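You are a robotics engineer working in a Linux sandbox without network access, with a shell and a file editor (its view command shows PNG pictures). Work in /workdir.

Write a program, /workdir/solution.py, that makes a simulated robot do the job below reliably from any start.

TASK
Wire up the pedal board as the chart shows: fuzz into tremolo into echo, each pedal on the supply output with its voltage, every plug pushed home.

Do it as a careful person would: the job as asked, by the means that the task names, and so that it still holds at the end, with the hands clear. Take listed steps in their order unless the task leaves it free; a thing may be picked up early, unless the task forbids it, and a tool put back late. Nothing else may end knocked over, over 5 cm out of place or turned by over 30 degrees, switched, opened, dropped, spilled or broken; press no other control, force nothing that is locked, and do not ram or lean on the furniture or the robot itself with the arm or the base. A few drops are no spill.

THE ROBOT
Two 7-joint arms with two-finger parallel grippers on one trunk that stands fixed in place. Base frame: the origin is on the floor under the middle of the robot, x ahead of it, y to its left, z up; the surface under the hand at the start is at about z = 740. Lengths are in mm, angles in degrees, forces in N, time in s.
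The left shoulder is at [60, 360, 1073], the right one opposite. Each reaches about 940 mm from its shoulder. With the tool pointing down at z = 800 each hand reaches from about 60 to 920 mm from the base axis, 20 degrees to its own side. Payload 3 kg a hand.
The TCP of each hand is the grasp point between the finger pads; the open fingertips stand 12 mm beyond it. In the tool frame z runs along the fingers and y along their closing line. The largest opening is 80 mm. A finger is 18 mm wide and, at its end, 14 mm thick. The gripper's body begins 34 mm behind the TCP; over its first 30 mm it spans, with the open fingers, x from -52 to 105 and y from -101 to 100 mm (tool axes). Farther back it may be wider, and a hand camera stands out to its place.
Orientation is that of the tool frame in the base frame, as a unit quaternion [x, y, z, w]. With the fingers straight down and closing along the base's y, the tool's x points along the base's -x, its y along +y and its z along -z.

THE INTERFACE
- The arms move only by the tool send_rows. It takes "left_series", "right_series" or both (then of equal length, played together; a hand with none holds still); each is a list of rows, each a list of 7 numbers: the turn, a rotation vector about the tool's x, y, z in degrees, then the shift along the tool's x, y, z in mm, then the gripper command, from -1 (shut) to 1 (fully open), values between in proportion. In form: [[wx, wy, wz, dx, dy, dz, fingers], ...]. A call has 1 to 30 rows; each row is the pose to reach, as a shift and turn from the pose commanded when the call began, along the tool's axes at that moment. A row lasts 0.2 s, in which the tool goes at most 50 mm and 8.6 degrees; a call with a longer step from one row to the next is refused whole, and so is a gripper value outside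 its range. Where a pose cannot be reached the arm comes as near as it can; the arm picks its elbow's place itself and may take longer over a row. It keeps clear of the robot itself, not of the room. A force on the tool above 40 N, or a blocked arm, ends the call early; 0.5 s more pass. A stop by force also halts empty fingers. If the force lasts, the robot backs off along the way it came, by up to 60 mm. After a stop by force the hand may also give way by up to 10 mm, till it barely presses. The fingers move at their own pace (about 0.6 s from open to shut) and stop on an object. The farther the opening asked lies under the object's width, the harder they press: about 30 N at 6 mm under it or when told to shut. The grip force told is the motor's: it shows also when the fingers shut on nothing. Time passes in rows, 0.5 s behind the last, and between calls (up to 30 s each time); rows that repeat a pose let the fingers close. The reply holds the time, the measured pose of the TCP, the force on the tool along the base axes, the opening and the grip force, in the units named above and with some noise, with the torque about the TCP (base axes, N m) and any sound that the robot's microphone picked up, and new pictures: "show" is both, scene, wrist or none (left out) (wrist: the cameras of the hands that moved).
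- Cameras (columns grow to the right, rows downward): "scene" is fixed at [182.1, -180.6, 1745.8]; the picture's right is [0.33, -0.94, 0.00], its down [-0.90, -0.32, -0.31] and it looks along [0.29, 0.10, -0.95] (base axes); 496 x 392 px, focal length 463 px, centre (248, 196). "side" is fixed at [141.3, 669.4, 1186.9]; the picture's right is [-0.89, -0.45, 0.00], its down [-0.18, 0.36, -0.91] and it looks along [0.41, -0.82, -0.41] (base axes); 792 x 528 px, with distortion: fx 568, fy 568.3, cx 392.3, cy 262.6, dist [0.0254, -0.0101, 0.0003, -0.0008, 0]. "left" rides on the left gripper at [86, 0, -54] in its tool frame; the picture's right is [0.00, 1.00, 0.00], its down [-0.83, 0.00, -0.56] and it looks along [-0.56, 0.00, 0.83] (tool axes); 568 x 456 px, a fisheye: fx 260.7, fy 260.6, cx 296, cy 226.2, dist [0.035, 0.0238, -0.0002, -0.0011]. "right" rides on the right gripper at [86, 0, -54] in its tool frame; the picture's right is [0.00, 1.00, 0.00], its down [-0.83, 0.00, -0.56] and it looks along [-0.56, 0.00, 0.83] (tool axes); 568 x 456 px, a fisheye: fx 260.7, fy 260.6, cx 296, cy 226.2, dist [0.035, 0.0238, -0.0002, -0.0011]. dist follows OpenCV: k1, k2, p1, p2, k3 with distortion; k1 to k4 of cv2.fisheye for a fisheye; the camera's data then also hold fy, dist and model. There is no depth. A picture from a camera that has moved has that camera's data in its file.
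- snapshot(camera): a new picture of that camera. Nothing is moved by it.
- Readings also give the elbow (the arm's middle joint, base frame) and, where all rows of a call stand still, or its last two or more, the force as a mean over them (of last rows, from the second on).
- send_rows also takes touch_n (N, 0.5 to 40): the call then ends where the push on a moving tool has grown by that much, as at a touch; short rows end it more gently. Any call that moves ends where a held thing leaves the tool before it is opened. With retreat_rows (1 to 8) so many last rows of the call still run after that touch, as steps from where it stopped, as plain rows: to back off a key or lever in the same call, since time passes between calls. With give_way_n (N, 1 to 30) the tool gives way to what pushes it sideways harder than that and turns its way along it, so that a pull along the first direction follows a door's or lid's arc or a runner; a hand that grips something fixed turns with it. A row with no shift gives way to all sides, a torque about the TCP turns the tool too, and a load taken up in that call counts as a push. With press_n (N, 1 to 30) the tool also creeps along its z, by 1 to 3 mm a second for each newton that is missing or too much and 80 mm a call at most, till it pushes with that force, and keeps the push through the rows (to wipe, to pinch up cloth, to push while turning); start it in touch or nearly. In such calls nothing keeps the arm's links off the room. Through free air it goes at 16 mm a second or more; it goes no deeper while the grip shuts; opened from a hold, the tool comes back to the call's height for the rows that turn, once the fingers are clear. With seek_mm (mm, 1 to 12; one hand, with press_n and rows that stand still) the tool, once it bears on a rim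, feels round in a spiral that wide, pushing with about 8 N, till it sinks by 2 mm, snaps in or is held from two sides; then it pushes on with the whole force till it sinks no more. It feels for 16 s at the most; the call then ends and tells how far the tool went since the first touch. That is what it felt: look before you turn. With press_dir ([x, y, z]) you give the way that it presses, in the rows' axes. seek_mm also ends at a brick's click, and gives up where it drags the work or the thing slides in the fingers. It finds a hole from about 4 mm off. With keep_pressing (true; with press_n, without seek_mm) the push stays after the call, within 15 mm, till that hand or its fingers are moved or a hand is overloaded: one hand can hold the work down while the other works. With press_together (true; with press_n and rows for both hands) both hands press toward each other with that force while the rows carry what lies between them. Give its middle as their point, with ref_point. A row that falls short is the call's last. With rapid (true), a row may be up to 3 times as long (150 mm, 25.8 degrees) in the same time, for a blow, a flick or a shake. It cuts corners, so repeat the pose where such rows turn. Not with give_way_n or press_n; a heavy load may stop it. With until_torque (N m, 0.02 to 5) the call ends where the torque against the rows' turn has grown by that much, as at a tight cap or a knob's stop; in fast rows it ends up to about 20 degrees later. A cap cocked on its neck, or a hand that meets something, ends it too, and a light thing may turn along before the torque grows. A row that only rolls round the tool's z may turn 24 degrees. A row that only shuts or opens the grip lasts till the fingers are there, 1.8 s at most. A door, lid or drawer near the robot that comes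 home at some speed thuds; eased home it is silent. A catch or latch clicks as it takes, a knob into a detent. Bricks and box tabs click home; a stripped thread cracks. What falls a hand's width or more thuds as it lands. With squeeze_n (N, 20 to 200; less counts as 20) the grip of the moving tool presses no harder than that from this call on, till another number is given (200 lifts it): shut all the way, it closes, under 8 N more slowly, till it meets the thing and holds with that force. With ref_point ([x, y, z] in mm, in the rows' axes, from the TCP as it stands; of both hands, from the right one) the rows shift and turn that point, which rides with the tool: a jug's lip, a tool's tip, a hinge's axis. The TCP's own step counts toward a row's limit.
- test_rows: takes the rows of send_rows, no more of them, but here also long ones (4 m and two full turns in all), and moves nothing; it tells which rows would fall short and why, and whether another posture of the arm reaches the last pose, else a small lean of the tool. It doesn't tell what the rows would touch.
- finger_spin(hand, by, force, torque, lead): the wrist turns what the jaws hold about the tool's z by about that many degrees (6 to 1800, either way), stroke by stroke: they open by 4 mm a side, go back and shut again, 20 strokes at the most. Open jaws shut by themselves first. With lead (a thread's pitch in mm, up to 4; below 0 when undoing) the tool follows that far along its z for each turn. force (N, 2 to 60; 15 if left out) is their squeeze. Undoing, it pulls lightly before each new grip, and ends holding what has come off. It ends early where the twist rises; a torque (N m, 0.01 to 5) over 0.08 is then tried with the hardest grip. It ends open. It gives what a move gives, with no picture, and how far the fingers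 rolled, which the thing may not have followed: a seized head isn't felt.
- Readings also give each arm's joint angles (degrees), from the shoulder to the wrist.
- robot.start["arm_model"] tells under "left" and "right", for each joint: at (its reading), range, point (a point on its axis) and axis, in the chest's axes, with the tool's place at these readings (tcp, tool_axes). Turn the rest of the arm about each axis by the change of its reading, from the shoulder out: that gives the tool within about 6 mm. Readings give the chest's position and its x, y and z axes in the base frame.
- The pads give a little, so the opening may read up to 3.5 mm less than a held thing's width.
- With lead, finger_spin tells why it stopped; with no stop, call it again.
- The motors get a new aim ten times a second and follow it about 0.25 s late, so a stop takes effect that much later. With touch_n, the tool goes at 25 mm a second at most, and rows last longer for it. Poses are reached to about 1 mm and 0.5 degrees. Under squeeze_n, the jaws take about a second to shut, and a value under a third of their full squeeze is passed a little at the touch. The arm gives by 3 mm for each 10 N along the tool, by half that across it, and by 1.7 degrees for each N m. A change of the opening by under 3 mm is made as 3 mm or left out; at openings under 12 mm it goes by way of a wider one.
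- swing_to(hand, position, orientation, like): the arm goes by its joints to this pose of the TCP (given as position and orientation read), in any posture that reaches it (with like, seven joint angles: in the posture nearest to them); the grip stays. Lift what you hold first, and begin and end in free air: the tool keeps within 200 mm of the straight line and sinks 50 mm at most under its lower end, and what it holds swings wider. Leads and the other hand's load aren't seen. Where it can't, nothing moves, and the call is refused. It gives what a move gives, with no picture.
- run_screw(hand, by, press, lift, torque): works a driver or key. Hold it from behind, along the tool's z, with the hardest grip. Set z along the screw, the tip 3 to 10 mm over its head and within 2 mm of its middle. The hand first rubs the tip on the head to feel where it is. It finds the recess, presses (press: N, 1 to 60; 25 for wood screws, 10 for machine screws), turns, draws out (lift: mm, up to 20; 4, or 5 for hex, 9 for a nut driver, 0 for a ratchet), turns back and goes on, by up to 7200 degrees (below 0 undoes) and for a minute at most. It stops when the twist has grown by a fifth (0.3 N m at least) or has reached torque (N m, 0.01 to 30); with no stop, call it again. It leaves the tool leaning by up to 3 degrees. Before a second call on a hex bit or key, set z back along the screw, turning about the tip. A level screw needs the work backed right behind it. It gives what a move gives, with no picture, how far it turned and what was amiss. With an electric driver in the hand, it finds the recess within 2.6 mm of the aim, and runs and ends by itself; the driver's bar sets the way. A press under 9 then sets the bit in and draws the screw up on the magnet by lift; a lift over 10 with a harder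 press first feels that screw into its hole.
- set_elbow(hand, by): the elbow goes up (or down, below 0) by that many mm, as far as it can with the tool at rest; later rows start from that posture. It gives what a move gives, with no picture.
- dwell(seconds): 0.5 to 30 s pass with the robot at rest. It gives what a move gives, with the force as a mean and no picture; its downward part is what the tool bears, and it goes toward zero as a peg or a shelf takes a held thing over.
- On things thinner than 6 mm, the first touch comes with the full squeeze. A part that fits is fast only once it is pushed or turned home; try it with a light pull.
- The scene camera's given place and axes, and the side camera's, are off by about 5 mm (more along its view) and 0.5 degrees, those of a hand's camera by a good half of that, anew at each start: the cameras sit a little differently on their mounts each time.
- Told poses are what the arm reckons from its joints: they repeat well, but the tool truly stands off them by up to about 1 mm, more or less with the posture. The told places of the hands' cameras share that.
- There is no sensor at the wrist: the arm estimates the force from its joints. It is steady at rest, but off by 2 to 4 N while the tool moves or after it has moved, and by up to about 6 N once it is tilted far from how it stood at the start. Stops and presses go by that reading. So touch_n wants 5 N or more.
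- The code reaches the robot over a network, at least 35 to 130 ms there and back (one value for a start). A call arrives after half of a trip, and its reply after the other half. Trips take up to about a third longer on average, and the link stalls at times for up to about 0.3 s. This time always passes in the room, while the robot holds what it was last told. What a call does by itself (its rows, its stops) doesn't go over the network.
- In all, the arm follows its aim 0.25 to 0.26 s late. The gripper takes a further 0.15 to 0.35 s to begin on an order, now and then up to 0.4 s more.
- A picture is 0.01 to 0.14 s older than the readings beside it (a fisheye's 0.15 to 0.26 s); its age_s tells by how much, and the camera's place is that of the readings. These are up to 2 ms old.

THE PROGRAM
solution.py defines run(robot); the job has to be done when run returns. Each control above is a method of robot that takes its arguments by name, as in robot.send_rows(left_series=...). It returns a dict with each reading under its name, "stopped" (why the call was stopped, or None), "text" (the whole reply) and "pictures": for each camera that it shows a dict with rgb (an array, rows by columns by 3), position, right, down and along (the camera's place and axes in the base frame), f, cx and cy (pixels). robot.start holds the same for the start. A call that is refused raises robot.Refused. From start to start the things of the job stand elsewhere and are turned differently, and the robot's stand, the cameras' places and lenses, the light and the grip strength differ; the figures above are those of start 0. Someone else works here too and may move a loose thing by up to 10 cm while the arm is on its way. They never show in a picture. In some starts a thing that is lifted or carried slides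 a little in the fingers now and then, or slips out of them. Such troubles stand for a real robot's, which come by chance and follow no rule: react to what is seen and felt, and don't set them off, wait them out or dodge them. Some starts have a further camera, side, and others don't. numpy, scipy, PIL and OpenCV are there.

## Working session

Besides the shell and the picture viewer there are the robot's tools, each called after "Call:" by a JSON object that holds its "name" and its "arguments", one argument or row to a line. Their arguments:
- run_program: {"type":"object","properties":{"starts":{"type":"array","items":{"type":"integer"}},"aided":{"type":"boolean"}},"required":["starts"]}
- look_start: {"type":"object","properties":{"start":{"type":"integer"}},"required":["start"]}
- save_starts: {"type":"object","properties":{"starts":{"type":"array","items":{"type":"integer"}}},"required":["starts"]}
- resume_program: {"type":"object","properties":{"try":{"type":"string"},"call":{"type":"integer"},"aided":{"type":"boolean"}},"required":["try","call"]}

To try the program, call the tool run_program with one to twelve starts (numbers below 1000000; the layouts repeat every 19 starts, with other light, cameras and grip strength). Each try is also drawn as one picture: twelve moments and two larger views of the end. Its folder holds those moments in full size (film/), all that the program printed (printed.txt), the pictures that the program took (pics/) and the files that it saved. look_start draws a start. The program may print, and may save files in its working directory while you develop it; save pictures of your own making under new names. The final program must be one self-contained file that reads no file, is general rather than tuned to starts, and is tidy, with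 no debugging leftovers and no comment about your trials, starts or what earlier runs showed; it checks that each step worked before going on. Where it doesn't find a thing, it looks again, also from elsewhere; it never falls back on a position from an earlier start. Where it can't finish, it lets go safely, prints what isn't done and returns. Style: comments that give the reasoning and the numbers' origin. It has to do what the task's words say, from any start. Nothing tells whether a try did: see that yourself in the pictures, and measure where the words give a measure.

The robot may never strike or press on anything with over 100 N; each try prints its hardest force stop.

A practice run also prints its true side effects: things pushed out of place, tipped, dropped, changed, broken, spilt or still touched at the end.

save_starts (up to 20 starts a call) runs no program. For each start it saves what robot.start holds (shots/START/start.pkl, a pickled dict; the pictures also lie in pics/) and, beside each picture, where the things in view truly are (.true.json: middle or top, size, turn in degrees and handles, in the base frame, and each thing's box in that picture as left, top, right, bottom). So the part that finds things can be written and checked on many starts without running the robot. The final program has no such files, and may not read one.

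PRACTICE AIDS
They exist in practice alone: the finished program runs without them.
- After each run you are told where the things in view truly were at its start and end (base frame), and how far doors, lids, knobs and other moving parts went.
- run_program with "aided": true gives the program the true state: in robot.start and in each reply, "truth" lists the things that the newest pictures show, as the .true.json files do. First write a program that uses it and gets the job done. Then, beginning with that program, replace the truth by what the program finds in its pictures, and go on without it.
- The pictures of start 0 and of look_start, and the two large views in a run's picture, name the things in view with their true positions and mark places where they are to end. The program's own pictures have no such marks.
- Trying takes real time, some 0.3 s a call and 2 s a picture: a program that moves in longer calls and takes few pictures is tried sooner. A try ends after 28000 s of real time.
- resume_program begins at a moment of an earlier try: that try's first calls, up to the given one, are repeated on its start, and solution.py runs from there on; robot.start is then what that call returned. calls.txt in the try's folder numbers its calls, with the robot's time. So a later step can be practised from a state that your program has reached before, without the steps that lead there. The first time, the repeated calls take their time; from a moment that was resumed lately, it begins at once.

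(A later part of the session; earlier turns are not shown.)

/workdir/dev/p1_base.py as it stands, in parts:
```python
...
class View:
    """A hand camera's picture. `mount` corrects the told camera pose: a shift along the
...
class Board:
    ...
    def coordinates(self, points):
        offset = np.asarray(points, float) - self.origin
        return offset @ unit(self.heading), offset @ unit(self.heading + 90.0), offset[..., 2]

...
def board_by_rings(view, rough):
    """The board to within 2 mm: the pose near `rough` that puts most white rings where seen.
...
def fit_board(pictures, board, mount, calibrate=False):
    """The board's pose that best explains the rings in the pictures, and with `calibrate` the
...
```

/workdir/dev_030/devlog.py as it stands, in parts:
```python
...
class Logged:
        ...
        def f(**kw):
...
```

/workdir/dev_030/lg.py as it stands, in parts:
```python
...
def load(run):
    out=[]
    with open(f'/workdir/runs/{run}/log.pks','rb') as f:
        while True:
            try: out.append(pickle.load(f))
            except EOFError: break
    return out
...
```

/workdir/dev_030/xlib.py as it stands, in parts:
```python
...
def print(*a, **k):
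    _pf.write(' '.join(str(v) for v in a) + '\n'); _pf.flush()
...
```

Call:
{"name": "run_program", "arguments": {
  "starts": [1000,1001,1002,1003,1004,1005,1006,1008,1009,1011],
  "aided": true
}}

```text
start 1000: the program ran to its end; ended at 525 s after 188 calls; force stops 0; side effects: none; picture: runs/033_start1000/film.png
truly, at the start (base frame, mm): red patch lead middle [384.0, -222.0, 745.0]; red patch plug middle [362.0, -86.0, 746.0], turned -180.0 degrees; red patch plug middle [409.0, -83.0, 746.0], turned 174.0 degrees; red patch lead middle [318.0, -31.0, 744.0]; red patch plug middle [324.0, 108.0, 746.0], turned 168.0 degrees; red patch plug middle [364.0, 99.0, 747.0], turned 165.0 degrees; black power lead middle [433.0, -540.0, 742.0]; black power plug middle [300.0, -580.0, 745.0], turned -83.0 degrees; black power plug middle [295.0, -540.0, 745.0], turned -83.0 degrees; black power lead middle [412.0, -442.0, 742.0]; black power plug middle [298.0, -502.0, 745.0], turned -73.0 degrees; black power plug middle [286.0, -464.0, 745.0], turned -73.0 degrees; black power lead middle [418.0, -120.0, 743.0]; black power plug middle [424.0, 19.0, 745.0], turned 168.0 degrees; black power plug middle [463.0, 10.0, 745.0], turned 167.0 degrees; pedal board middle [577.0, -78.0, 780.0], turned -85.0 degrees
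truly, at the end (base frame, mm): red patch lead middle [351.0, -254.0, 752.0]; red patch plug middle [366.0, -84.0, 747.0], turned 152.0 degrees; red patch plug middle [527.0, -274.0, 780.0], turned 95.0 degrees; red patch lead middle [385.0, -204.0, 764.0]; red patch plug middle [517.0, -165.0, 780.0], turned 95.0 degrees; red patch plug middle [522.0, -212.0, 780.0], turned 95.0 degrees; black power lead middle [433.0, -540.0, 742.0]; black power plug middle [300.0, -580.0, 745.0], turned -83.0 degrees; black power plug middle [295.0, -540.0, 745.0], turned -83.0 degrees; black power lead middle [412.0, -442.0, 742.0]; black power plug middle [298.0, -502.0, 745.0], turned -73.0 degrees; black power plug middle [286.0, -464.0, 745.0], turned -73.0 degrees; black power lead middle [383.0, -36.0, 756.0]; black power plug middle [483.0, 84.0, 780.0], turned -86.0 degrees; black power plug middle [493.0, -25.0, 780.0], turned 99.0 degrees
Not done: tremolo 18 V to supply 18 V; fuzz 9 V to supply 9 V; tremolo OUT to echo IN

start 1001: the program ran to its end; ended at 520 s after 181 calls; force stops 0; side effects: none; picture: runs/033_start1001/film.png
truly, at the start (base frame, mm): red patch lead middle [486.0, -4.0, 744.0]; red patch plug middle [425.0, 119.0, 746.0], turned -163.0 degrees; red patch plug middle [462.0, 134.0, 746.0], turned -157.0 degrees; red patch lead middle [353.0, -97.0, 744.0]; red patch plug middle [333.0, 41.0, 746.0], turned 178.0 degrees; red patch plug middle [375.0, 40.0, 747.0], turned 175.0 degrees; black power lead middle [611.0, -524.0, 743.0]; black power plug middle [477.0, -504.0, 745.0], turned -101.0 degrees; black power plug middle [485.0, -465.0, 745.0], turned -101.0 degrees; black power lead middle [499.0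, -454.0, 742.0]; black power plug middle [370.0, -462.0, 745.0], turned -97.0 degrees; black power plug middle [375.0, -423.0, 745.0], turned -97.0 degrees; black power lead middle [453.0, -120.0, 744.0]; black power plug middle [443.0, 20.0, 751.0], turned -17.0 degrees; black power plug middle [433.0, -3.0, 746.0], turned 24.0 degrees; pedal board middle [613.0, -107.0, 780.0], turned -94.0 degrees
truly, at the end (base frame, mm): red patch lead middle [468.0, -146.0, 755.0]; red patch plug middle [540.0, -184.0, 780.0], turned -93.0 degrees; red patch plug middle [537.0, -232.0, 780.0], turned 86.0 degrees; red patch lead middle [352.0, -223.0, 755.0]; red patch plug middle [333.0, -25.0, 747.0], turned 171.0 degrees; red patch plug middle [534.0, -294.0, 780.0], turned 86.0 degrees; black power lead middle [611.0, -524.0, 743.0]; black power plug middle [477.0, -504.0, 745.0], turned -101.0 degrees; black power plug middle [485.0, -465.0, 745.0], turned -101.0 degrees; black power lead middle [499.0, -454.0, 742.0]; black power plug middle [370.0, -462.0, 745.0], turned -97.0 degrees; black power plug middle [375.0, -423.0, 745.0], turned -97.0 degrees; black power lead middle [463.0, -139.0, 759.0]; black power plug middle [525.0, -262.0, 780.0], turned 87.0 degrees; black power plug middle [543.0, 35.0, 780.0], turned 91.0 degrees
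Not done: fuzz 9 V to supply 9 V; echo 12 V to supply 12 V; tremolo OUT to echo IN

start 1002: the program ran to its end; ended at 737 s after 252 calls; force stops 0; side effects: none; picture: runs/033_start1002/film.png
truly, at the start (base frame, mm): red patch lead middle [570.0, 122.0, 745.0]; red patch plug middle [546.0, 258.0, 746.0], turned -176.0 degrees; red patch plug middle [585.0, 259.0, 746.0], turned -180.0 degrees; red patch lead middle [381.0, 45.0, 744.0]; red patch plug middle [403.0, 182.0, 746.0], turned 162.0 degrees; red patch plug middle [441.0, 169.0, 747.0], turned 159.0 degrees; black power lead middle [650.0, -318.0, 743.0]; black power plug middle [541.0, -402.0, 748.0], turned -89.0 degrees; black power plug middle [524.0, -370.0, 746.0], turned -44.0 degrees; black power lead middle [503.0, -372.0, 743.0]; black power plug middle [375.0, -352.0, 745.0], turned -107.0 degrees; black power plug middle [387.0, -314.0, 745.0], turned -108.0 degrees; black power lead middle [615.0, 42.0, 744.0]; black power plug middle [515.0, 139.0, 745.0], turned -137.0 degrees; black power plug middle [569.0, 175.0, 745.0], turned -160.0 degrees; pedal board middle [714.0, 57.0, 780.0], turned -88.0 degrees
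truly, at the end (base frame, mm): red patch lead middle [549.0, -4.0, 756.0]; red patch plug middle [650.0, -74.0, 780.0], turned 91.0 degrees; red patch plug middle [649.0, -26.0, 780.0], turned 92.0 degrees; red patch lead middle [463.0, -53.0, 755.0]; red patch plug middle [397.0, 154.0, 747.0], turned -168.0 degrees; red patch plug middle [652.0, -135.0, 780.0], turned 91.0 degrees; black power lead middle [650.0, -318.0, 743.0]; black power plug middle [541.0, -402.0, 748.0], turned -89.0 degrees; black power plug middle [524.0, -370.0, 746.0], turned -44.0 degrees; black power lead middle [503.0, -372.0, 743.0]; black power plug middle [375.0, -352.0, 745.0], turned -107.0 degrees; black power plug middle [387.0, -314.0, 745.0], turned -108.0 degrees; black power lead middle [575.0, 6.0, 773.0]; black power plug middle [632.0, 193.0, 780.0], turned 92.0 degrees; black power plug middle [641.0, -105.0, 780.0], turned 93.0 degrees
Not done: fuzz 9 V to supply 9 V; echo 12 V to supply 12 V; tremolo OUT to echo IN

start 1003: the program ran to its end; ended at 751 s after 248 calls; force stops 0; side effects: none; picture: runs/033_start1003/film.png
truly, at the start (base frame, mm): red patch lead middle [510.0, 5.0, 745.0]; red patch plug middle [481.0, 138.0, 746.0], turned -177.0 degrees; red patch plug middle [505.0, 143.0, 746.0], turned -174.0 degrees; red patch lead middle [525.0, 109.0, 744.0]; red patch plug middle [474.0, 239.0, 746.0], turned -168.0 degrees; red patch plug middle [514.0, 247.0, 746.0], turned -168.0 degrees; black power lead middle [629.0, -377.0, 742.0]; black power plug middle [496.0, -414.0, 745.0], turned -85.0 degrees; black power plug middle [492.0, -374.0, 745.0], turned -85.0 degrees; black power lead middle [586.0, -291.0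, 742.0]; black power plug middle [464.0, -333.0, 745.0], turned -82.0 degrees; black power plug middle [458.0, -293.0, 745.0], turned -82.0 degrees; black power lead middle [599.0, 32.0, 742.0]; black power plug middle [564.0, 168.0, 745.0], turned -178.0 degrees; black power plug middle [604.0, 169.0, 745.0], turned -178.0 degrees; pedal board middle [716.0, 4.0, 780.0], turned -93.0 degrees
truly, at the end (base frame, mm): red patch lead middle [557.0, -55.0, 760.0]; red patch plug middle [653.0, 98.0, 780.0], turned -93.0 degrees; red patch plug middle [641.0, -184.0, 780.0], turned 88.0 degrees; red patch lead middle [548.0, -50.0, 758.0]; red patch plug middle [645.0, -74.0, 780.0], turned -92.0 degrees; red patch plug middle [643.0, -122.0, 780.0], turned 86.0 degrees; black power lead middle [629.0, -377.0, 742.0]; black power plug middle [496.0, -414.0, 745.0], turned -85.0 degrees; black power plug middle [492.0, -374.0, 745.0], turned -85.0 degrees; black power lead middle [586.0, -291.0, 742.0]; black power plug middle [464.0, -333.0, 745.0], turned -82.0 degrees; black power plug middle [458.0, -293.0, 745.0], turned -82.0 degrees; black power lead middle [558.0, -8.0, 754.0]; black power plug middle [632.0, -153.0, 780.0], turned 88.0 degrees; black power plug middle [546.0, 203.0, 745.0], turned -176.0 degrees
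Not done: tremolo 18 V to supply 18 V; fuzz 9 V to supply 9 V; echo 12 V to supply 12 V

start 1004: the program ran to its end; ended at 667 s after 240 calls; force stops 0; side effects: none; picture: runs/033_start1004/film.png
truly, at the start (base frame, mm): red patch lead middle [473.0, 146.0, 745.0]; red patch plug middle [447.0, 283.0, 746.0], turned -180.0 degrees; red patch plug middle [488.0, 283.0, 746.0], turned -180.0 degrees; red patch lead middle [419.0, 107.0, 746.0]; red patch plug middle [362.0, 233.0, 746.0], turned -165.0 degrees; red patch plug middle [402.0, 243.0, 746.0], turned -166.0 degrees; black power lead middle [560.0, -269.0, 742.0]; black power plug middle [469.0, -374.0, 745.0], turned -53.0 degrees; black power plug middle [445.0, -342.0, 745.0], turned -53.0 degrees; black power lead middle [447.0, -207.0, 742.0]; black power plug middle [341.0, -281.0, 745.0], turned -67.0 degrees; black power plug middle [325.0, -244.0, 745.0], turned -67.0 degrees; black power lead middle [494.0, 21.0, 743.0]; black power plug middle [472.0, 157.0, 745.0], turned 178.0 degrees; black power plug middle [512.0, 156.0, 745.0], turned 178.0 degrees; pedal board middle [635.0, 87.0, 780.0], turned -95.0 degrees
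truly, at the end (base frame, mm): red patch lead middle [482.0, -3.0, 760.0]; red patch plug middle [560.0, -36.0, 780.0], turned 85.0 degrees; red patch plug middle [564.0, 12.0, 780.0], turned 85.0 degrees; red patch lead middle [420.0, 29.0, 766.0]; red patch plug middle [339.0, 230.0, 747.0], turned 18.0 degrees; red patch plug middle [554.0, -98.0, 780.0], turned 84.0 degrees; black power lead middle [560.0, -269.0, 742.0]; black power plug middle [469.0, -374.0, 745.0], turned -53.0 degrees; black power plug middle [445.0, -342.0, 745.0], turned -53.0 degrees; black power lead middle [447.0, -207.0, 742.0]; black power plug middle [341.0, -281.0, 745.0], turned -67.0 degrees; black power plug middle [325.0, -244.0, 745.0], turned -67.0 degrees; black power lead middle [489.0, 66.0, 772.0]; black power plug middle [547.0, -66.0, 780.0], turned -109.0 degrees; black power plug middle [574.0, 231.0, 780.0], turned 87.0 degrees
Not done: fuzz 9 V to supply 9 V; echo 12 V to supply 12 V; tremolo OUT to echo IN

start 1005: the program ran to its end; ended at 607 s after 221 calls; force stops 0; side effects: none; picture: runs/033_start1005/film.png
truly, at the start (base frame, mm): red patch lead middle [516.0, -119.0, 744.0]; red patch plug middle [478.0, 8.0, 746.0], turned -175.0 degrees; red patch plug middle [491.0, 19.0, 747.0], turned -169.0 degrees; red patch lead middle [423.0, 21.0, 744.0]; red patch plug middle [439.0, 158.0, 746.0], turned 168.0 degrees; red patch plug middle [478.0, 149.0, 746.0], turned 168.0 degrees; black power lead middle [512.0, -458.0, 742.0]; black power plug middle [373.0, -466.0, 745.0], turned -99.0 degrees; black power plug middle [379.0, -427.0, 745.0], turned -99.0 degrees; black power lead middle [611.0, -358.0, 742.0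]; black power plug middle [486.0, -390.0, 745.0], turned -87.0 degrees; black power plug middle [484.0, -350.0, 745.0], turned -87.0 degrees; black power lead middle [625.0, -83.0, 742.0]; black power plug middle [539.0, 25.0, 745.0], turned -149.0 degrees; black power plug middle [573.0, 45.0, 745.0], turned -149.0 degrees; pedal board middle [698.0, -59.0, 780.0], turned -94.0 degrees
truly, at the end (base frame, mm): red patch lead middle [500.0, -153.0, 778.0]; red patch plug middle [349.0, -20.0, 747.0], turned -127.0 degrees; red patch plug middle [617.0, -245.0, 780.0], turned 85.0 degrees; red patch lead middle [489.0, -148.0, 758.0]; red patch plug middle [625.0, -135.0, 780.0], turned 85.0 degrees; red patch plug middle [622.0, -183.0, 780.0], turned 84.0 degrees; black power lead middle [512.0, -458.0, 742.0]; black power plug middle [373.0, -466.0, 745.0], turned -99.0 degrees; black power plug middle [379.0, -427.0, 745.0], turned -99.0 degrees; black power lead middle [611.0, -358.0, 742.0]; black power plug middle [486.0, -390.0, 745.0], turned -87.0 degrees; black power plug middle [484.0, -350.0, 745.0], turned -87.0 degrees; black power lead middle [546.0, -69.0, 763.0]; black power plug middle [631.0, 84.0, 780.0], turned -93.0 degrees; black power plug middle [609.0, -213.0, 780.0], turned 82.0 degrees
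Not done: fuzz 9 V to supply 9 V; echo 12 V to supply 12 V; tremolo OUT to echo IN

start 1006: the program ran to its end; ended at 490 s after 182 calls; force stops 0; side effects: none; picture: runs/033_start1006/film.png
truly, at the start (base frame, mm): red patch lead middle [372.0, 24.0, 746.0]; red patch plug middle [351.0, 160.0, 746.0], turned -179.0 degrees; red patch plug middle [391.0, 160.0, 746.0], turned 180.0 degrees; red patch lead middle [273.0, -16.0, 744.0]; red patch plug middle [261.0, 122.0, 746.0], turned 175.0 degrees; red patch plug middle [303.0, 119.0, 747.0], turned 171.0 degrees; black power lead middle [421.0, -449.0, 742.0]; black power plug middle [284.0, -433.0, 745.0], turned -107.0 degrees; black power plug middle [296.0, -395.0, 745.0], turned -107.0 degrees; black power lead middle [416.0, -368.0, 742.0]; black power plug middle [287.0, -353.0, 745.0], turned -108.0 degrees; black power plug middle [300.0, -315.0, 745.0], turned -108.0 degrees; black power lead middle [374.0, -71.0, 742.0]; black power plug middle [371.0, 68.0, 745.0], turned 171.0 degrees; black power plug middle [410.0, 62.0, 745.0], turned 171.0 degrees; pedal board middle [568.0, 80.0, 780.0], turned -92.0 degrees
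truly, at the end (base frame, mm): red patch lead middle [362.0, -33.0, 769.0]; red patch plug middle [497.0, 2.0, 780.0], turned -92.0 degrees; red patch plug middle [495.0, -46.0, 780.0], turned 87.0 degrees; red patch lead middle [304.0, -80.0, 754.0]; red patch plug middle [260.0, 103.0, 747.0], turned 176.0 degrees; red patch plug middle [493.0, -108.0, 780.0], turned 87.0 degrees; black power lead middle [421.0, -449.0, 742.0]; black power plug middle [284.0, -433.0, 745.0], turned -107.0 degrees; black power plug middle [296.0, -395.0, 745.0], turned -107.0 degrees; black power lead middle [416.0, -368.0, 742.0]; black power plug middle [287.0, -353.0, 745.0], turned -108.0 degrees; black power plug middle [300.0, -315.0, 745.0], turned -108.0 degrees; black power lead middle [402.0, 72.0, 770.0]; black power plug middle [484.0, -76.0, 780.0], turned 88.0 degrees; black power plug middle [496.0, 221.0, 780.0], turned 88.0 degrees
Not done: fuzz 9 V to supply 9 V; echo 12 V to supply 12 V; tremolo OUT to echo IN

start 1008: the program ran to its end; ended at 592 s after 204 calls; force stops 0; side effects: none; picture: runs/033_start1008/film.png
truly, at the start (base frame, mm): red patch lead middle [524.0, -144.0, 744.0]; red patch plug middle [500.0, -7.0, 746.0], turned -180.0 degrees; red patch plug middle [541.0, -7.0, 747.0], turned 176.0 degrees; red patch lead middle [428.0, -108.0, 744.0]; red patch plug middle [426.0, 30.0, 746.0], turned 171.0 degrees; red patch plug middle [468.0, 24.0, 747.0], turned 167.0 degrees; black power lead middle [632.0, -567.0, 743.0]; black power plug middle [496.0, -594.0, 745.0], turned -91.0 degrees; black power plug middle [497.0, -554.0, 745.0], turned -87.0 degrees; black power lead middle [568.0, -550.0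, 743.0]; black power plug middle [448.0, -501.0, 745.0], turned -123.0 degrees; black power plug middle [470.0, -468.0, 745.0], turned -123.0 degrees; black power lead middle [647.0, -176.0, 742.0]; black power plug middle [577.0, -56.0, 745.0], turned -158.0 degrees; black power plug middle [614.0, -41.0, 745.0], turned -158.0 degrees; pedal board middle [733.0, -139.0, 780.0], turned -96.0 degrees
truly, at the end (base frame, mm): red patch lead middle [521.0, -242.0, 772.0]; red patch plug middle [658.0, -211.0, 780.0], turned -96.0 degrees; red patch plug middle [652.0, -259.0, 780.0], turned 83.0 degrees; red patch lead middle [466.0, -220.0, 755.0]; red patch plug middle [423.0, -8.0, 747.0], turned -176.0 degrees; red patch plug middle [646.0, -321.0, 780.0], turned 84.0 degrees; black power lead middle [632.0, -567.0, 743.0]; black power plug middle [496.0, -594.0, 745.0], turned -91.0 degrees; black power plug middle [497.0, -554.0, 745.0], turned -87.0 degrees; black power lead middle [568.0, -550.0, 743.0]; black power plug middle [448.0, -501.0, 745.0], turned -123.0 degrees; black power plug middle [470.0, -468.0, 745.0], turned -123.0 degrees; black power lead middle [581.0, -116.0, 769.0]; black power plug middle [672.0, 7.0, 781.0], turned 93.0 degrees; black power plug middle [639.0, -289.0, 780.0], turned 87.0 degrees
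Not done: fuzz 9 V to supply 9 V; echo 12 V to supply 12 V; tremolo OUT to echo IN

start 1009: the program ran to its end; ended at 472 s after 163 calls; force stops 0; side effects: none; picture: runs/033_start1009/film.png
truly, at the start (base frame, mm): red patch lead middle [521.0, -94.0, 744.0]; red patch plug middle [498.0, 43.0, 746.0], turned -180.0 degrees; red patch plug middle [540.0, 43.0, 746.0], turned 180.0 degrees; red patch lead middle [392.0, -82.0, 738.0]; red patch plug middle [416.0, 51.0, 746.0], turned 167.0 degrees; red patch plug middle [456.0, 42.0, 746.0], turned 167.0 degrees; black power lead middle [723.0, -479.0, 742.0]; black power plug middle [592.0, -526.0, 745.0], turned -82.0 degrees; black power plug middle [587.0, -486.0, 745.0], turned -82.0 degrees; black power lead middle [615.0, -366.0, 742.0]; black power plug middle [505.0, -435.0, 745.0], turned -69.0 degrees; black power plug middle [491.0, -397.0, 745.0], turned -69.0 degrees; black power lead middle [552.0, -112.0, 743.0]; black power plug middle [576.0, 25.0, 745.0], turned 159.0 degrees; black power plug middle [613.0, 11.0, 745.0], turned 159.0 degrees; pedal board middle [740.0, -92.0, 780.0], turned -82.0 degrees
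truly, at the end (base frame, mm): red patch lead middle [565.0, -175.0, 761.0]; red patch plug middle [684.0, -182.0, 780.0], turned -81.0 degrees; red patch plug middle [691.0, -229.0, 780.0], turned 97.0 degrees; red patch lead middle [505.0, -220.0, 757.0]; red patch plug middle [408.0, -25.0, 747.0], turned -149.0 degrees; red patch plug middle [700.0, -291.0, 780.0], turned 95.0 degrees; black power lead middle [723.0, -479.0, 742.0]; black power plug middle [592.0, -526.0, 745.0], turned -82.0 degrees; black power plug middle [587.0, -486.0, 745.0], turned -82.0 degrees; black power lead middle [615.0, -366.0, 742.0]; black power plug middle [505.0, -435.0, 745.0], turned -69.0 degrees; black power plug middle [491.0, -397.0, 745.0], turned -69.0 degrees; black power lead middle [570.0, -129.0, 761.0]; black power plug middle [644.0, 33.0, 780.0], turned 100.0 degrees; black power plug middle [685.0, -261.0, 780.0], turned 101.0 degrees
Not done: fuzz 9 V to supply 9 V; echo 12 V to supply 12 V; tremolo OUT to echo IN

start 1011: the program ran to its end; ended at 606 s after 209 calls; force stops 0; side effects: none; picture: runs/033_start1011/film.png
truly, at the start (base frame, mm): red patch lead middle [405.0, -2.0, 745.0]; red patch plug middle [417.0, 137.0, 746.0], turned 166.0 degrees; red patch plug middle [458.0, 126.0, 747.0], turned 161.0 degrees; red patch lead middle [385.0, -146.0, 744.0]; red patch plug middle [322.0, -24.0, 746.0], turned -163.0 degrees; red patch plug middle [356.0, -11.0, 747.0], turned -161.0 degrees; black power lead middle [480.0, -555.0, 742.0]; black power plug middle [345.0, -524.0, 745.0], turned -115.0 degrees; black power plug middle [362.0, -488.0, 745.0], turned -115.0 degrees; black power lead middle [494.0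, -401.0, 742.0]; black power plug middle [368.0, -432.0, 745.0], turned -88.0 degrees; black power plug middle [367.0, -392.0, 745.0], turned -88.0 degrees; black power lead middle [535.0, -128.0, 747.0]; black power plug middle [471.0, -5.0, 745.0], turned -163.0 degrees; black power plug middle [510.0, 7.0, 745.0], turned -163.0 degrees; pedal board middle [632.0, -35.0, 780.0], turned -84.0 degrees
truly, at the end (base frame, mm): red patch lead middle [447.0, -175.0, 758.0]; red patch plug middle [574.0, -123.0, 780.0], turned 96.0 degrees; red patch plug middle [579.0, -171.0, 780.0], turned 96.0 degrees; red patch lead middle [423.0, -198.0, 767.0]; red patch plug middle [330.0, -33.0, 747.0], turned -159.0 degrees; red patch plug middle [585.0, -233.0, 780.0], turned 96.0 degrees; black power lead middle [480.0, -555.0, 742.0]; black power plug middle [345.0, -524.0, 745.0], turned -115.0 degrees; black power plug middle [362.0, -488.0, 745.0], turned -115.0 degrees; black power lead middle [494.0, -401.0, 742.0]; black power plug middle [368.0, -432.0, 745.0], turned -88.0 degrees; black power plug middle [367.0, -392.0, 745.0], turned -88.0 degrees; black power lead middle [483.0, -66.0, 766.0]; black power plug middle [572.0, -203.0, 780.0], turned 96.0 degrees; black power plug middle [540.0, 93.0, 780.0], turned 96.0 degrees
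Not done: fuzz 9 V to supply 9 V; echo 12 V to supply 12 V; tremolo OUT to echo IN
```

```bash
cd /workdir; cp solution.py dev/exp_033.py; cp final_032.py solution.py; for d in runs/033_*; do echo "== $d"; grep -E "  X |INSPECT|again|TROUBLE|no snap|CAME|pop|RETRY" $d/out.txt | awk '{$1=$1};1' | sed -E 's/^X //' | awk '/^pushed/{printf "\n"} {printf "%s | ", $0}'; echo; done | cut -c1-330
```

```text
== runs/033_start1000
call 46 send_rows t 143.7 | stopped in row 3 (right hand): it sank and bears again, or is held from two sides; the commanded pose is now the measured one | 
pushed 2 patch at 0.5 F 10.0 Fz -0.6 [-0.8 1.4 -0.2] | drawn 2 patch at 0.4 F 0.9 Fz -0.3 [-0.8 1.4 -0.2] | INSPECT tremolo IN 0.25 0.5 [-0.8 1.4 -0.2] | call 71 send_rows t 214.5 | stopped in row 3 (right hand): it sank and bears again, or is held from two sides; the commanded pose is now the measured one | 
pushed 0 patch at 0.9 F 12.8 Fz 2.0 [-0.2 0.7 -0.2] | drawn 0 patch at 0.9 F 9.5 Fz 1.5 [-0.2 0.7 -0.2] | INSPECT fuzz OUT 0.25 0.8 [-0.2 0.7 -0.2] | call 127 send_rows t 368.5 | stopped in row 3 (right hand): it sank and bears again, or is held from two sides; the commanded pose is now the measured one | 
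pushed 1 power at -0.4 F 12.6 Fz 4.1 [-0.6 1.4 0.9] | stroke 1 power at -0.4 F 14.6 Fz 4.4 [-0.6 1.4 0.9] | drawn 1 power at -0.4 F 14.6 Fz 3.2 [-0.6 1.4 0.9] | INSPECT echo 12 V 0.25 1.0 [-0.6 1.4 0.9] | call 153 send_rows t 436.2 | stopped in row 3 (right hand): it sank and bears again, or is held from two sides; the commanded
pushed 2 power at 0.4 F 13.1 Fz 2.6 [-0.1 0.8 -0.1] | drawn 2 power at 0.2 F 2.2 Fz -0.2 [-0.1 0.8 -0.1] | INSPECT supply 12 V 0.25 0.8 [-0.1 0.8 -0.1] | call 176 send_rows t 493.9 | stopped in row 3 (right hand): it sank and bears again, or is held from two sides; the commanded pose is now the measured one | 
pushed 0 patch at -2.2 F 16.4 Fz 2.4 [-0.6 1.1 -0.1] | drawn 0 patch at -2.2 F 10.5 Fz 1.1 [-0.6 1.1 -0.1] | INSPECT tremolo OUT 0.5 0.5 [-0.6 1.1 -0.1] | 
== runs/033_start1001
call 47 send_rows t 147.4 | stopped in row 3 (right hand): it sank and bears again, or is held from two sides; the commanded pose is now the measured one | 
pushed 0 patch at -0.3 F 16.1 Fz 3.1 [-0.1 -0.2 -0.2] | drawn 0 patch at -0.3 F 8.3 Fz 0.2 [-0.1 -0.2 -0.2] | INSPECT tremolo IN 0.0 -0.3 [-0.1 -0.2 -0.2] | call 73 send_rows t 222.2 | stopped in row 3 (right hand): it sank and bears again, or is held from two sides; the commanded pose is now the measured one | 
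pushed 1 patch at 0.4 F 15.3 Fz 2.8 [-0.5 0.1 -0.2] | stroke 1 patch at 0.5 F 19.3 Fz 4.3 [-0.5 0.1 -0.2] | drawn 1 patch at 0.5 F 15.5 Fz 3.2 [-0.5 0.1 -0.2] | INSPECT fuzz OUT 0.0 -0.2 [-0.5 0.1 -0.2] | call 118 send_rows t 348.2 | stopped in row 3 (right hand): it sank and bears again, or is held from two sides; the commanded
pushed 2 power at -1.0 F 14.8 Fz 3.7 [-1. 0.3 -0.2] | drawn 2 power at -1.0 F -0.4 Fz -1.3 [-1. 0.3 -0.2] | INSPECT tremolo 18 V 0.0 1.0 [-1. 0.3 -0.2] | call 143 send_rows t 419.5 snap | stopped in row 3 (right hand): it sank and bears again, or is held from two sides; the commanded pose is now the measured one | 
pushed 0 power at -0.4 F 12.4 Fz 3.4 [-0.9 -0.4 0.8] | drawn 0 power at -0.4 F 8.7 Fz 2.4 [-0.9 -0.4 0.8] | INSPECT supply 18 V 0.25 0.2 [-0.9 -0.4 -0.2] | call 167 send_rows t 489.9 | stopped in row 3 (right hand): it sank and bears again, or is held from two sides; the commanded pose is now the measured one | 
pushed 1 patch at 0.5 F 15.2 Fz 2.6 [-1. 0.5 -0.2] | stroke 1 patch at 1.5 F 18.2 Fz 3.9 [ 0.1 -0.4 -0.2] | drawn 1 patch at 1.5 F 14.8 Fz 4.5 [ 0.1 -0.4 -0.2] | INSPECT tremolo OUT 0.5 -0.2 [ 0.1 -0.4 -0.2] | 
== runs/033_start1002
call 70 send_rows t 221.1 | stopped in row 3 (right hand): it sank and bears again, or is held from two sides; the commanded pose is now the measured one | 
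pushed 1 patch at 1.6 F 15.7 Fz 5.8 [-0.8 -0.6 0.2] | stroke 1 patch at 1.7 F 21.6 Fz 7.2 [-0.8 -0.6 0.2] | drawn 1 patch at 1.7 F 17.4 Fz 6.1 [-0.8 -0.6 0.2] | INSPECT tremolo IN 0.0 0.5 [-0.8 -0.6 0.2] | call 126 send_rows t 378.1 | stopped in row 3 (right hand): it sank and bears again, or is held from two sides; the commande
pushed 2 patch at 1.1 F 14.5 Fz 4.2 [-0.1 -0.8 0.2] | drawn 2 patch at 1.0 F -0.1 Fz -0.3 [-0.1 -0.8 0.2] | INSPECT fuzz OUT 0.0 5.7 [-0.1 -0.8 0.2] | call 178 send_rows t 533.7 snap | stopped in row 3 (right hand): it sank and bears again, or is held from two sides; the commanded pose is now the measured one | 
pushed 0 power at 1.0 F 13.5 Fz 5.2 [-0.5 -0.4 0.2] | drawn 0 power at 1.0 F 9.3 Fz 3.9 [-0.5 -0.4 0.2] | INSPECT tremolo 18 V 0.0 None [-0.5 -0.4 0.2] | call 209 send_rows t 618.4 | stopped in row 3 (right hand): it sank and bears again, or is held from two sides; the commanded pose is now the measured one | 
pushed 2 power at -0.9 F 13.2 Fz 4.7 [-0. -0.2 0.2] | drawn 2 power at -1.0 F -0.1 Fz 1.8 [-0. -0.2 0.2] | INSPECT supply 18 V 0.0 0.8 [-0. -0.2 0.2] | call 240 send_rows t 708.0 | stopped in row 3 (right hand): it sank and bears again, or is held from two sides; the commanded pose is now the measured one | 
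pushed 2 patch at 1.9 F 17.3 Fz 5.7 [-1.1 0.4 0.2] | drawn 2 patch at 1.8 F -1.4 Fz -1.2 [-1.1 0.4 0.2] | INSPECT tremolo OUT 0.25 0.8 [-1.1 0.4 0.2] | 
== runs/033_start1003
call 51 send_rows t 163.0 | stopped in row 3 (left hand): it sank and bears again, or is held from two sides; the commanded pose is now the measured one | 
pushed 2 patch at -1.1 F 11.5 Fz 3.4 [-1.2 0. 0.4] | drawn 2 patch at -1.1 F 1.4 Fz 0.5 [-1.2 0. 0.4] | INSPECT tremolo IN 0.5 -0.0 [-1.2 0. 0.4] | call 83 send_rows t 263.5 | stopped in row 3 (right hand): it sank and bears again, or is held from two sides; the commanded pose is now the measured one | 
pushed 0 patch at -0.0 F 12.2 Fz 0.6 [-1. 0.4 -0.2] | drawn 0 patch at -0.0 F 8.1 Fz -0.5 [-1. 0.4 -0.2] | INSPECT fuzz OUT 0.5 4.5 [-1. 0.4 -0.2] | call 138 send_rows t 430.6 | stopped in row 3 (right hand): it sank and bears again, or is held from two sides; the commanded pose is now the measured one | 
pushed 0 patch at 1.2 F 13.6 Fz 4.2 [-0.8 0.2 -0.2] | drawn 0 patch at 1.2 F 4.4 Fz 1.0 [-0.8 0.2 -0.2] | INSPECT tremolo OUT 0.25 -0.3 [-0.8 0.2 -0.2] | call 170 send_rows t 516.7 | stopped in row 3 (right hand): it sank and bears again, or is held from two sides; the commanded pose is now the measured one | 
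pushed 2 patch at -0.2 F 11.0 Fz -1.0 [-0.9 0.3 -0.2] | drawn 2 patch at -0.3 F 1.1 Fz -3.9 [-0.9 0.3 -0.2] | INSPECT echo IN 0.5 0.0 [-0.9 0.3 -0.2] | call 239 send_rows t 730.2 | stopped in row 3 (right hand): it sank and bears again, or is held from two sides; the commanded pose is now the measured one | 
pushed 0 power at 0.1 F 13.8 Fz 4.7 [-0.1 0. -0.2] | drawn 0 power at 0.1 F 9.9 Fz 3.3 [-0.1 0. -0.2] | INSPECT tremolo 18 V 0.25 1.0 [-0.1 0. -0.2] | 
== runs/033_start1004
call 50 send_rows t 155.8 | stopped in row 3 (left hand): it sank and bears again, or is held from two sides; the commanded pose is now the measured one | 
pushed 2 patch at 0.8 F 15.0 Fz 2.0 [-0.8 -0.9 0.2] | drawn 2 patch at 0.7 F 1.3 Fz -2.2 [-0.8 -0.9 0.2] | INSPECT tremolo IN 0.25 3.5 [-0.8 -0.9 0.2] | call 76 send_rows t 234.7 | stopped in row 3 (right hand): it sank and bears again, or is held from two sides; the commanded pose is now the measured one | 
pushed 2 patch at 0.6 F 10.3 Fz 0.7 [ 0.4 -0.7 -0.1] | drawn 2 patch at 0.7 F 2.2 Fz -2.3 [ 0.4 -0.7 -0.1] | INSPECT fuzz OUT 1.0 0.3 [ 0.4 -0.7 -0.1] | INSPECT fuzz OUT 1.0 0.3 [ 0.6 -0.4 -0.1] | again fuzz OUT 11.5 [-13.6 -0.4 8. ] yaw 0 tilt 90 [-1.4 -1.8 1.9] | 
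pushed 1 patch at -0.1 F 23.1 Fz 8.6 [ 0.6 -0.4 -0.1] | stroke 1 patch at -0.1 F 25.6 Fz 9.5 [ 0.6 -0.4 -0.1] | drawn 1 patch at -0.1 F 23.7 Fz 8.8 [ 0.6 -0.4 -0.1] | INSPECT fuzz OUT 0.5 -0.8 [ 0.6 -0.4 -0.1] | call 162 send_rows t 462.1 | stopped in row 3 (right hand): it sank and bears again, or is held from two sides; the co
pushed 0 power at 1.4 F 14.1 Fz 6.3 [ 2.1 -0.5 0.9] | drawn 0 power at 1.3 F 8.6 Fz 4.7 [ 2.1 -0.5 0.9] | INSPECT tremolo 18 V 0.25 -0.7 [ 2.1 -0.5 0.9] | call 193 send_rows t 546.7 | stopped in row 3 (right hand): it sank and bears again, or is held from two sides; the commanded pose is now the measured one | 
pushed 1 power at 0.0 F 10.7 Fz 3.2 [2.2 0.4 0.9] | stroke 1 power at 1.5 F 13.1 Fz 3.9 [3.2 0.4 0.9] | drawn 1 power at 1.5 F 10.2 Fz 2.1 [3.2 0.4 0.9] | INSPECT supply 18 V -0.25 -3.7 [ 3.2 0.4 -0.1] | call 227 send_rows t 639.6 | stopped in row 3 (right hand): it sank and bears again, or is held from two sides; the commanded 
pushed 1 patch at 2.7 F 14.8 Fz 5.4 [ 2.6 -0. -0.1] | stroke 1 patch at 4.2 F 16.4 Fz 5.2 [ 3.7 -0.9 -0.1] | drawn 1 patch at 4.2 F 12.7 Fz 4.2 [ 3.7 -0.9 -0.1] | INSPECT tremolo OUT 0.75 -2.7 [ 3.7 -0.9 -0.1] | 
== runs/033_start1005
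call 46 send_rows t 146.5 | stopped in row 3 (left hand): it sank and bears again, or is held from two sides; the commanded pose is now the measured one | 
pushed 1 patch at 1.3 F 17.5 Fz 4.5 [ 0.2 -1.2 0.6] | stroke 1 patch at 2.4 F 20.9 Fz 4.7 [ 0.2 -1.2 0.6] | drawn 1 patch at 2.4 F 15.2 Fz 3.3 [ 0.2 -1.2 0.6] | INSPECT tremolo IN 0.0 -3.0 [ 0.2 -1.2 0.6] | call 76 send_rows t 232.7 | stopped in row 3 (right hand): it sank and bears again, or is held from two sides; the commande
pushed 0 patch at 2.6 F 16.1 Fz 2.3 [-0.3 -0.8 -0.6] | drawn 0 patch at 2.5 F 9.9 Fz 0.5 [-0.3 -0.8 -0.6] | INSPECT fuzz OUT 0.25 1.0 [-0.3 -0.8 -0.6] | call 122 send_rows t 364.0 | stopped in row 3 (right hand): it sank and bears again, or is held from two sides; the commanded pose is now the measured one | 
pushed 1 power at -0.1 F 15.8 Fz 4.3 [-0.3 -0.9 0.4] | stroke 1 power at 0.1 F 18.7 Fz 4.5 [-0.3 -0.9 -0.6] | drawn 1 power at 0.1 F 13.1 Fz 2.8 [-0.3 -0.9 -0.6] | INSPECT tremolo 18 V 0.0 0.3 [-0.3 -0.9 -0.6] | call 149 send_rows t 433.4 snap | stopped in row 3 (right hand): it sank and bears again, or is held from two sides; t
pushed 2 power at 0.5 F 13.3 Fz 6.2 [ 0.1 -1.2 -0.6] | drawn 2 power at 0.5 F 3.4 Fz 3.0 [ 0.1 -1.2 -0.6] | INSPECT supply 18 V 0.0 -0.5 [ 0.1 -1.2 -0.6] | call 193 send_rows t 551.5 | stopped in row 3 (right hand): it sank and bears again, or is held from two sides; the commanded pose is now the measured one | 
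pushed 0 patch at -4.6 F 11.3 Fz -0.5 [-4.4 -0.5 -0.6] | drawn 0 patch at -4.6 F 6.7 Fz -1.6 [-4.4 -0.5 -0.6] | no snap 4.6 [0.8 0.8] True | INSPECT tremolo OUT 3.75 3.3 [-4.4 -0.5 -0.6] | INSPECT tremolo OUT 3.5 2.7 [-3.4 -0.2 -0.6] | again tremolo OUT 11.5 [-11.9 0.1 7.7] yaw 0 tilt 91 [-2.2 0.2 0.8] | 
pushed 1 patch at 0.8 F 16.2 Fz 7.0 [ 0.7 -0.9 -0.6] | stroke 1 patch at 0.8 F 18.5 Fz 7.8 [ 0.6 0.1 -0.6] | drawn 1 patch at 0.7 F 16.1 Fz 6.7 [ 0.6 0.1 -0.6] | INSPECT tremolo OUT 0.25 -1.5 [ 0.7 -0.9 -0.6] | 
== runs/033_start1006
call 48 send_rows t 143.2 | stopped in row 3 (left hand): it sank and bears again, or is held from two sides; the commanded pose is now the measured one | 
pushed 0 patch at -0.4 F 12.4 Fz 2.8 [-0.7 0.5 0.5] | drawn 0 patch at -0.4 F 8.1 Fz 2.0 [-0.7 0.5 0.5] | INSPECT tremolo IN 0.5 -0.3 [-0.7 0.5 0.5] | call 77 send_rows t 220.0 | stopped in row 3 (right hand): it sank and bears again, or is held from two sides; the commanded pose is now the measured one | 
pushed 1 patch at -1.1 F 9.7 Fz 2.7 [-0.4 -0. -0.8] | stroke 1 patch at -1.1 F 12.5 Fz 3.1 [-0.4 -0. -0.8] | drawn 1 patch at -1.1 F 12.5 Fz 3.0 [-0.4 -0. -0.8] | INSPECT fuzz OUT 0.25 -0.7 [-0.4 -0. -0.8] | call 104 send_rows t 290.4 | stopped in row 3 (right hand): it sank and bears again, or is held from two sides; the comman
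pushed 2 power at -1.2 F 11.5 Fz 4.3 [ 0.2 0.4 -0.8] | drawn 2 power at -1.2 F 4.4 Fz 2.7 [ 0.2 0.4 -0.8] | INSPECT tremolo 18 V 0.25 0.3 [ 0.2 0.4 -0.8] | call 141 send_rows t 388.6 snap | stopped in row 3 (right hand): it sank and bears again, or is held from two sides; the commanded pose is now the measured one | 
pushed 0 power at -3.4 F 14.1 Fz 6.1 [-0.6 0.6 -0.8] | drawn 0 power at -3.5 F 8.9 Fz 4.8 [-0.6 0.6 -0.8] | INSPECT supply 18 V 0.0 0.8 [-0.6 -0.4 -0.8] | call 168 send_rows t 458.9 | stopped in row 3 (right hand): it sank and bears again, or is held from two sides; the commanded pose is now the measured one | 
pushed 1 patch at -0.1 F 17.9 Fz 5.8 [-0.1 0.1 -0.8] | stroke 1 patch at 0.0 F 20.8 Fz 6.9 [-0.1 0.1 -0.8] | drawn 1 patch at 0.0 F 15.3 Fz 5.4 [-0.1 0.1 -0.8] | INSPECT tremolo OUT 0.5 -0.3 [-0.1 0.1 -0.8] | 
== runs/033_start1008
call 49 send_rows t 150.5 | stopped in row 3 (right hand): it sank and bears again, or is held from two sides; the commanded pose is now the measured one | 
pushed 0 patch at 0.9 F 8.9 Fz 2.2 [-1.1 -0.3 0. ] | drawn 0 patch at 1.0 F 6.5 Fz 1.2 [-1.1 -0.3 0. ] | INSPECT tremolo IN 0.75 1.0 [-1.1 -0.3 0. ] | call 91 send_rows t 265.9 | stopped in row 3 (right hand): it sank and bears again, or is held from two sides; the commanded pose is now the measured one | 
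pushed 1 patch at 0.9 F 14.3 Fz 2.4 [-0.1 -0.1 0. ] | stroke 1 patch at 0.9 F 18.3 Fz 4.1 [-0.1 -0.1 0. ] | drawn 1 patch at 0.9 F 14.8 Fz 2.9 [-0.1 -0.1 0. ] | INSPECT fuzz OUT 0.25 0.0 [-0.1 -0.1 0. ] | call 145 send_rows t 420.3 | stopped in row 3 (right hand): it sank and bears again, or is held from two sides; the commanded
pushed 2 power at 0.8 F 12.5 Fz 4.7 [-0.5 -0.3 0. ] | drawn 2 power at 0.6 F -0.0 Fz 0.7 [-0.5 -0.3 0. ] | INSPECT tremolo 18 V 0.0 1.0 [-0.5 -0.3 0. ] | 
pushed 0 power at 4.0 F 12.0 Fz -5.0 [2.9 0.3 2. ] | drawn 0 power at 4.0 F 6.6 Fz -6.7 [2.9 0.3 2. ] | INSPECT supply 18 V -0.25 -2.0 [2.9 0.3 1. ] | call 193 send_rows t 566.4 | stopped in row 3 (right hand): it sank and bears again, or is held from two sides; the commanded pose is now the measured one | 
pushed 0 patch at 1.4 F 14.0 Fz 3.6 [0.2 0. 0. ] | drawn 0 patch at 1.4 F 7.8 Fz 2.6 [0.2 0. 0. ] | INSPECT tremolo OUT 0.25 0.0 [0.2 0. 0. ] | 
== runs/033_start1009
call 48 send_rows t 149.6 | stopped in row 3 (right hand): it sank and bears again, or is held from two sides; the commanded pose is now the measured one | 
pushed 1 patch at 1.9 F 16.4 Fz 3.9 [-1.2 -0.1 0.1] | stroke 1 patch at 1.9 F 19.1 Fz 5.2 [-1.2 -0.1 0.1] | drawn 1 patch at 1.9 F 16.5 Fz 4.3 [-1.2 -0.1 0.1] | INSPECT tremolo IN 0.5 0.2 [-1.2 -0.1 0.1] | call 76 send_rows t 227.1 | stopped in row 3 (right hand): it sank and bears again, or is held from two sides; the commanded
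pushed 2 patch at 2.7 F 16.1 Fz 3.6 [-0.6 -1.1 0.1] | drawn 2 patch at 2.6 F 1.3 Fz -1.3 [-0.6 -1.1 0.1] | INSPECT fuzz OUT 0.5 -0.0 [-0.6 -1.1 0.1] | call 102 send_rows t 307.1 | stopped in row 3 (right hand): it sank and bears again, or is held from two sides; the commanded pose is now the measured one | 
pushed 2 power at 1.7 F 16.0 Fz 5.2 [-0.1 -1.4 1.1] | drawn 2 power at 1.5 F -3.6 Fz -0.6 [-0.1 -1.4 1.1] | INSPECT tremolo 18 V 0.0 0.5 [-0.1 -1.4 1.1] | call 126 send_rows t 372.5 snap | stopped in row 3 (right hand): it sank and bears again, or is held from two sides; the commanded pose is now the measured one | 
pushed 1 power at 0.7 F 13.9 Fz 3.9 [-0.4 -0.3 0.1] | stroke 1 power at 0.8 F 16.3 Fz 4.3 [-0.4 -0.3 0.1] | drawn 1 power at 0.8 F 14.3 Fz 3.7 [-0.4 -0.3 0.1] | INSPECT supply 18 V 0.25 0.5 [-0.4 -0.3 0.1] | call 152 send_rows t 445.9 | stopped in row 3 (right hand): it sank and bears again, or is held from two sides; the comman
pushed 2 patch at 1.9 F 16.4 Fz 5.3 [-0.8 -1.1 0.1] | drawn 2 patch at 1.8 F -0.9 Fz -0.9 [-0.8 -1.1 0.1] | INSPECT tremolo OUT 0.25 -0.0 [-0.8 -1.1 0.1] | 
== runs/033_start1011
call 46 send_rows t 144.7 | stopped in row 3 (right hand): it sank and bears again, or is held from two sides; the commanded pose is now the measured one | 
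pushed 1 patch at 1.2 F 10.2 Fz 2.5 [1.8 0. 0.1] | stroke 1 patch at 2.0 F 11.2 Fz 3.8 [ 2.8 -0.1 0.1] | drawn 1 patch at 2.0 F 8.2 Fz 3.0 [ 2.8 -0.1 0.1] | INSPECT tremolo IN 0.25 -0.7 [ 2.8 -0.1 0.1] | call 73 send_rows t 221.1 | stopped in row 3 (right hand): it sank and bears again, or is held from two sides; the commanded p
pushed 2 patch at 1.3 F 14.5 Fz 4.3 [1.6 0.5 0.1] | drawn 2 patch at 1.3 F -0.6 Fz -2.5 [1.6 0.5 0.1] | INSPECT fuzz OUT 0.25 -0.2 [1.6 0.5 0.1] | call 129 send_rows t 387.7 | stopped in row 3 (right hand): it sank and bears again, or is held from two sides; the commanded pose is now the measured one | 
pushed 0 power at 0.8 F 14.6 Fz 6.2 [ 2.4 -0.3 0.1] | drawn 0 power at 0.7 F 5.6 Fz 2.9 [ 2.4 -0.3 0.1] | INSPECT tremolo 18 V 0.0 0.2 [ 2.4 -0.3 0.1] | call 154 send_rows t 457.1 | stopped in row 3 (right hand): it sank and bears again, or is held from two sides; the commanded pose is now the measured one | 
pushed 1 power at 1.1 F 14.7 Fz 5.7 [2.8 0.7 0.1] | stroke 1 power at 1.1 F 16.9 Fz 7.1 [2.8 0.7 0.1] | drawn 1 power at 1.1 F 13.6 Fz 6.1 [2.8 0.7 0.1] | INSPECT supply 18 V -0.25 0.5 [2.8 0.7 0.1] | call 198 send_rows t 578.2 | stopped in row 3 (right hand): it sank and bears again, or is held from two sides; the commanded pos
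pushed 2 patch at -1.1 F 10.3 Fz 2.2 [ 1.4 -0.5 0.1] | drawn 2 patch at -1.1 F 0.4 Fz -1.3 [ 1.4 -0.5 0.1] | INSPECT tremolo OUT 0.75 0.7 [ 1.4 -0.5 0.1] | 
```

```bash
cd /workdir/runs/032_start1008; ls; head -3 calls.txt | cut -c1-220; grep -nE "press_n|snap|pop" calls.txt | cut -c1-170 | tail -60; tail -2 calls.txt | cut -c1-200
```

```text
calls.txt
film
film.png
pics
printed.txt
solution.py
1 2.2 s send_rows
2 4.5 s send_rows
3 6.5 s send_rows
412 1272.3 s send_rows
413 1276.6 s send_rows
```

```bash
cd /workdir/dev; cat > _g5.py <<'EOF'
import pickle,sys,time,json,glob,collections,numpy as np,cv2
exec(open('p1_base.py').read()+open('p2_see.py').read())
def picture(f):
    p=json.load(open(f)); p=p.get('camera',p); p['rgb']=cv2.imread(f[:-4]+'png')[...,::-1].copy(); return p
B=Board(np.array([673.,-133.,740.]),-6.0); last=None
for fn in sorted(glob.glob('/workdir/runs/032_start1008/pics/*t.json'),key=lambda f:int(f.split('/')[-1].split('_')[0])):
    p=picture(fn); a,b,z=B.coordinates(p['position'])
    if not(-230<a<-150 and 140<z<175): continue
    v=View(p,np.zeros(6)); B2=board_by_rings(v,B); B2,_,(seen,)=fit_board([p],B2,np.zeros(6))
    if len(seen)>=2 and abs(b)<30:
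        B=B2; print(fn.split('/')[-1][:-5],B.origin[:2].round(1),round(B.heading,1),len(seen))
EOF
python3 _g5.py; ls ../runs/032_start1008/pics | grep png | tail -32 | tr '\n' ' '
```

```text
006_left [ 666.4 -129.3] -6.2 10
007_left [ 666.4 -129.3] -6.2 10
022_right [ 672.8 -127.6] -5.9 6
032_right [ 672.4 -126.5] -5.7 7
076_right [ 672.6 -126.2] -5.7 8
083_right [ 679.2 -123.4] -4.6 4
097_right [ 673.  -126.1] -5.6 7
104_right [ 676.6 -126.3] -4.6 6
112_right [ 674.  -123.9] -5.4 6
125_right [ 673.7 -125.5] -5.5 7
145_right [ 673.4 -125.6] -5.5 7
181_right [ 673.7 -125.2] -5.4 7
204_right [ 673.2 -126.2] -5.6 7
230_right [ 672.5 -126. ] -5.6 7
255_right [ 673.4 -126.2] -5.5 6
269_right [ 674.1 -123.9] -5.5 3
278_right [ 672.9 -125.9] -5.5 5
308_right [ 673.7 -126.3] -5.6 4
332_right [ 674.5 -124.9] -5.6 2
342_right [ 673.6 -126.3] -5.7 3
374_right [ 676.4 -125.5] -6.4 3
408_right [ 684.3 -124.2] -9.0 2
428_left [ 676.9 -126. ] -9.7 2
453_right [ 691.7 -123.8] -9.1 2
375_right.png 376_right.png 377_right.png 379_right.png 387_right.png 398_right.png 408_right.png 409_right.png 410_right.png 411_right.png 412_right.png 413_right.png 414_right.png 415_right.png 416_right.png 417_right.png 418_right.png 419_right.png 420_right.png 421_right.png 422_right.png 423_right.png 424_right.png 427_left.png 428_left.png 431_right.png 432_right.png 442_right.png 443_right.png 444_right.png 453_right.png 457_left.png 
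```

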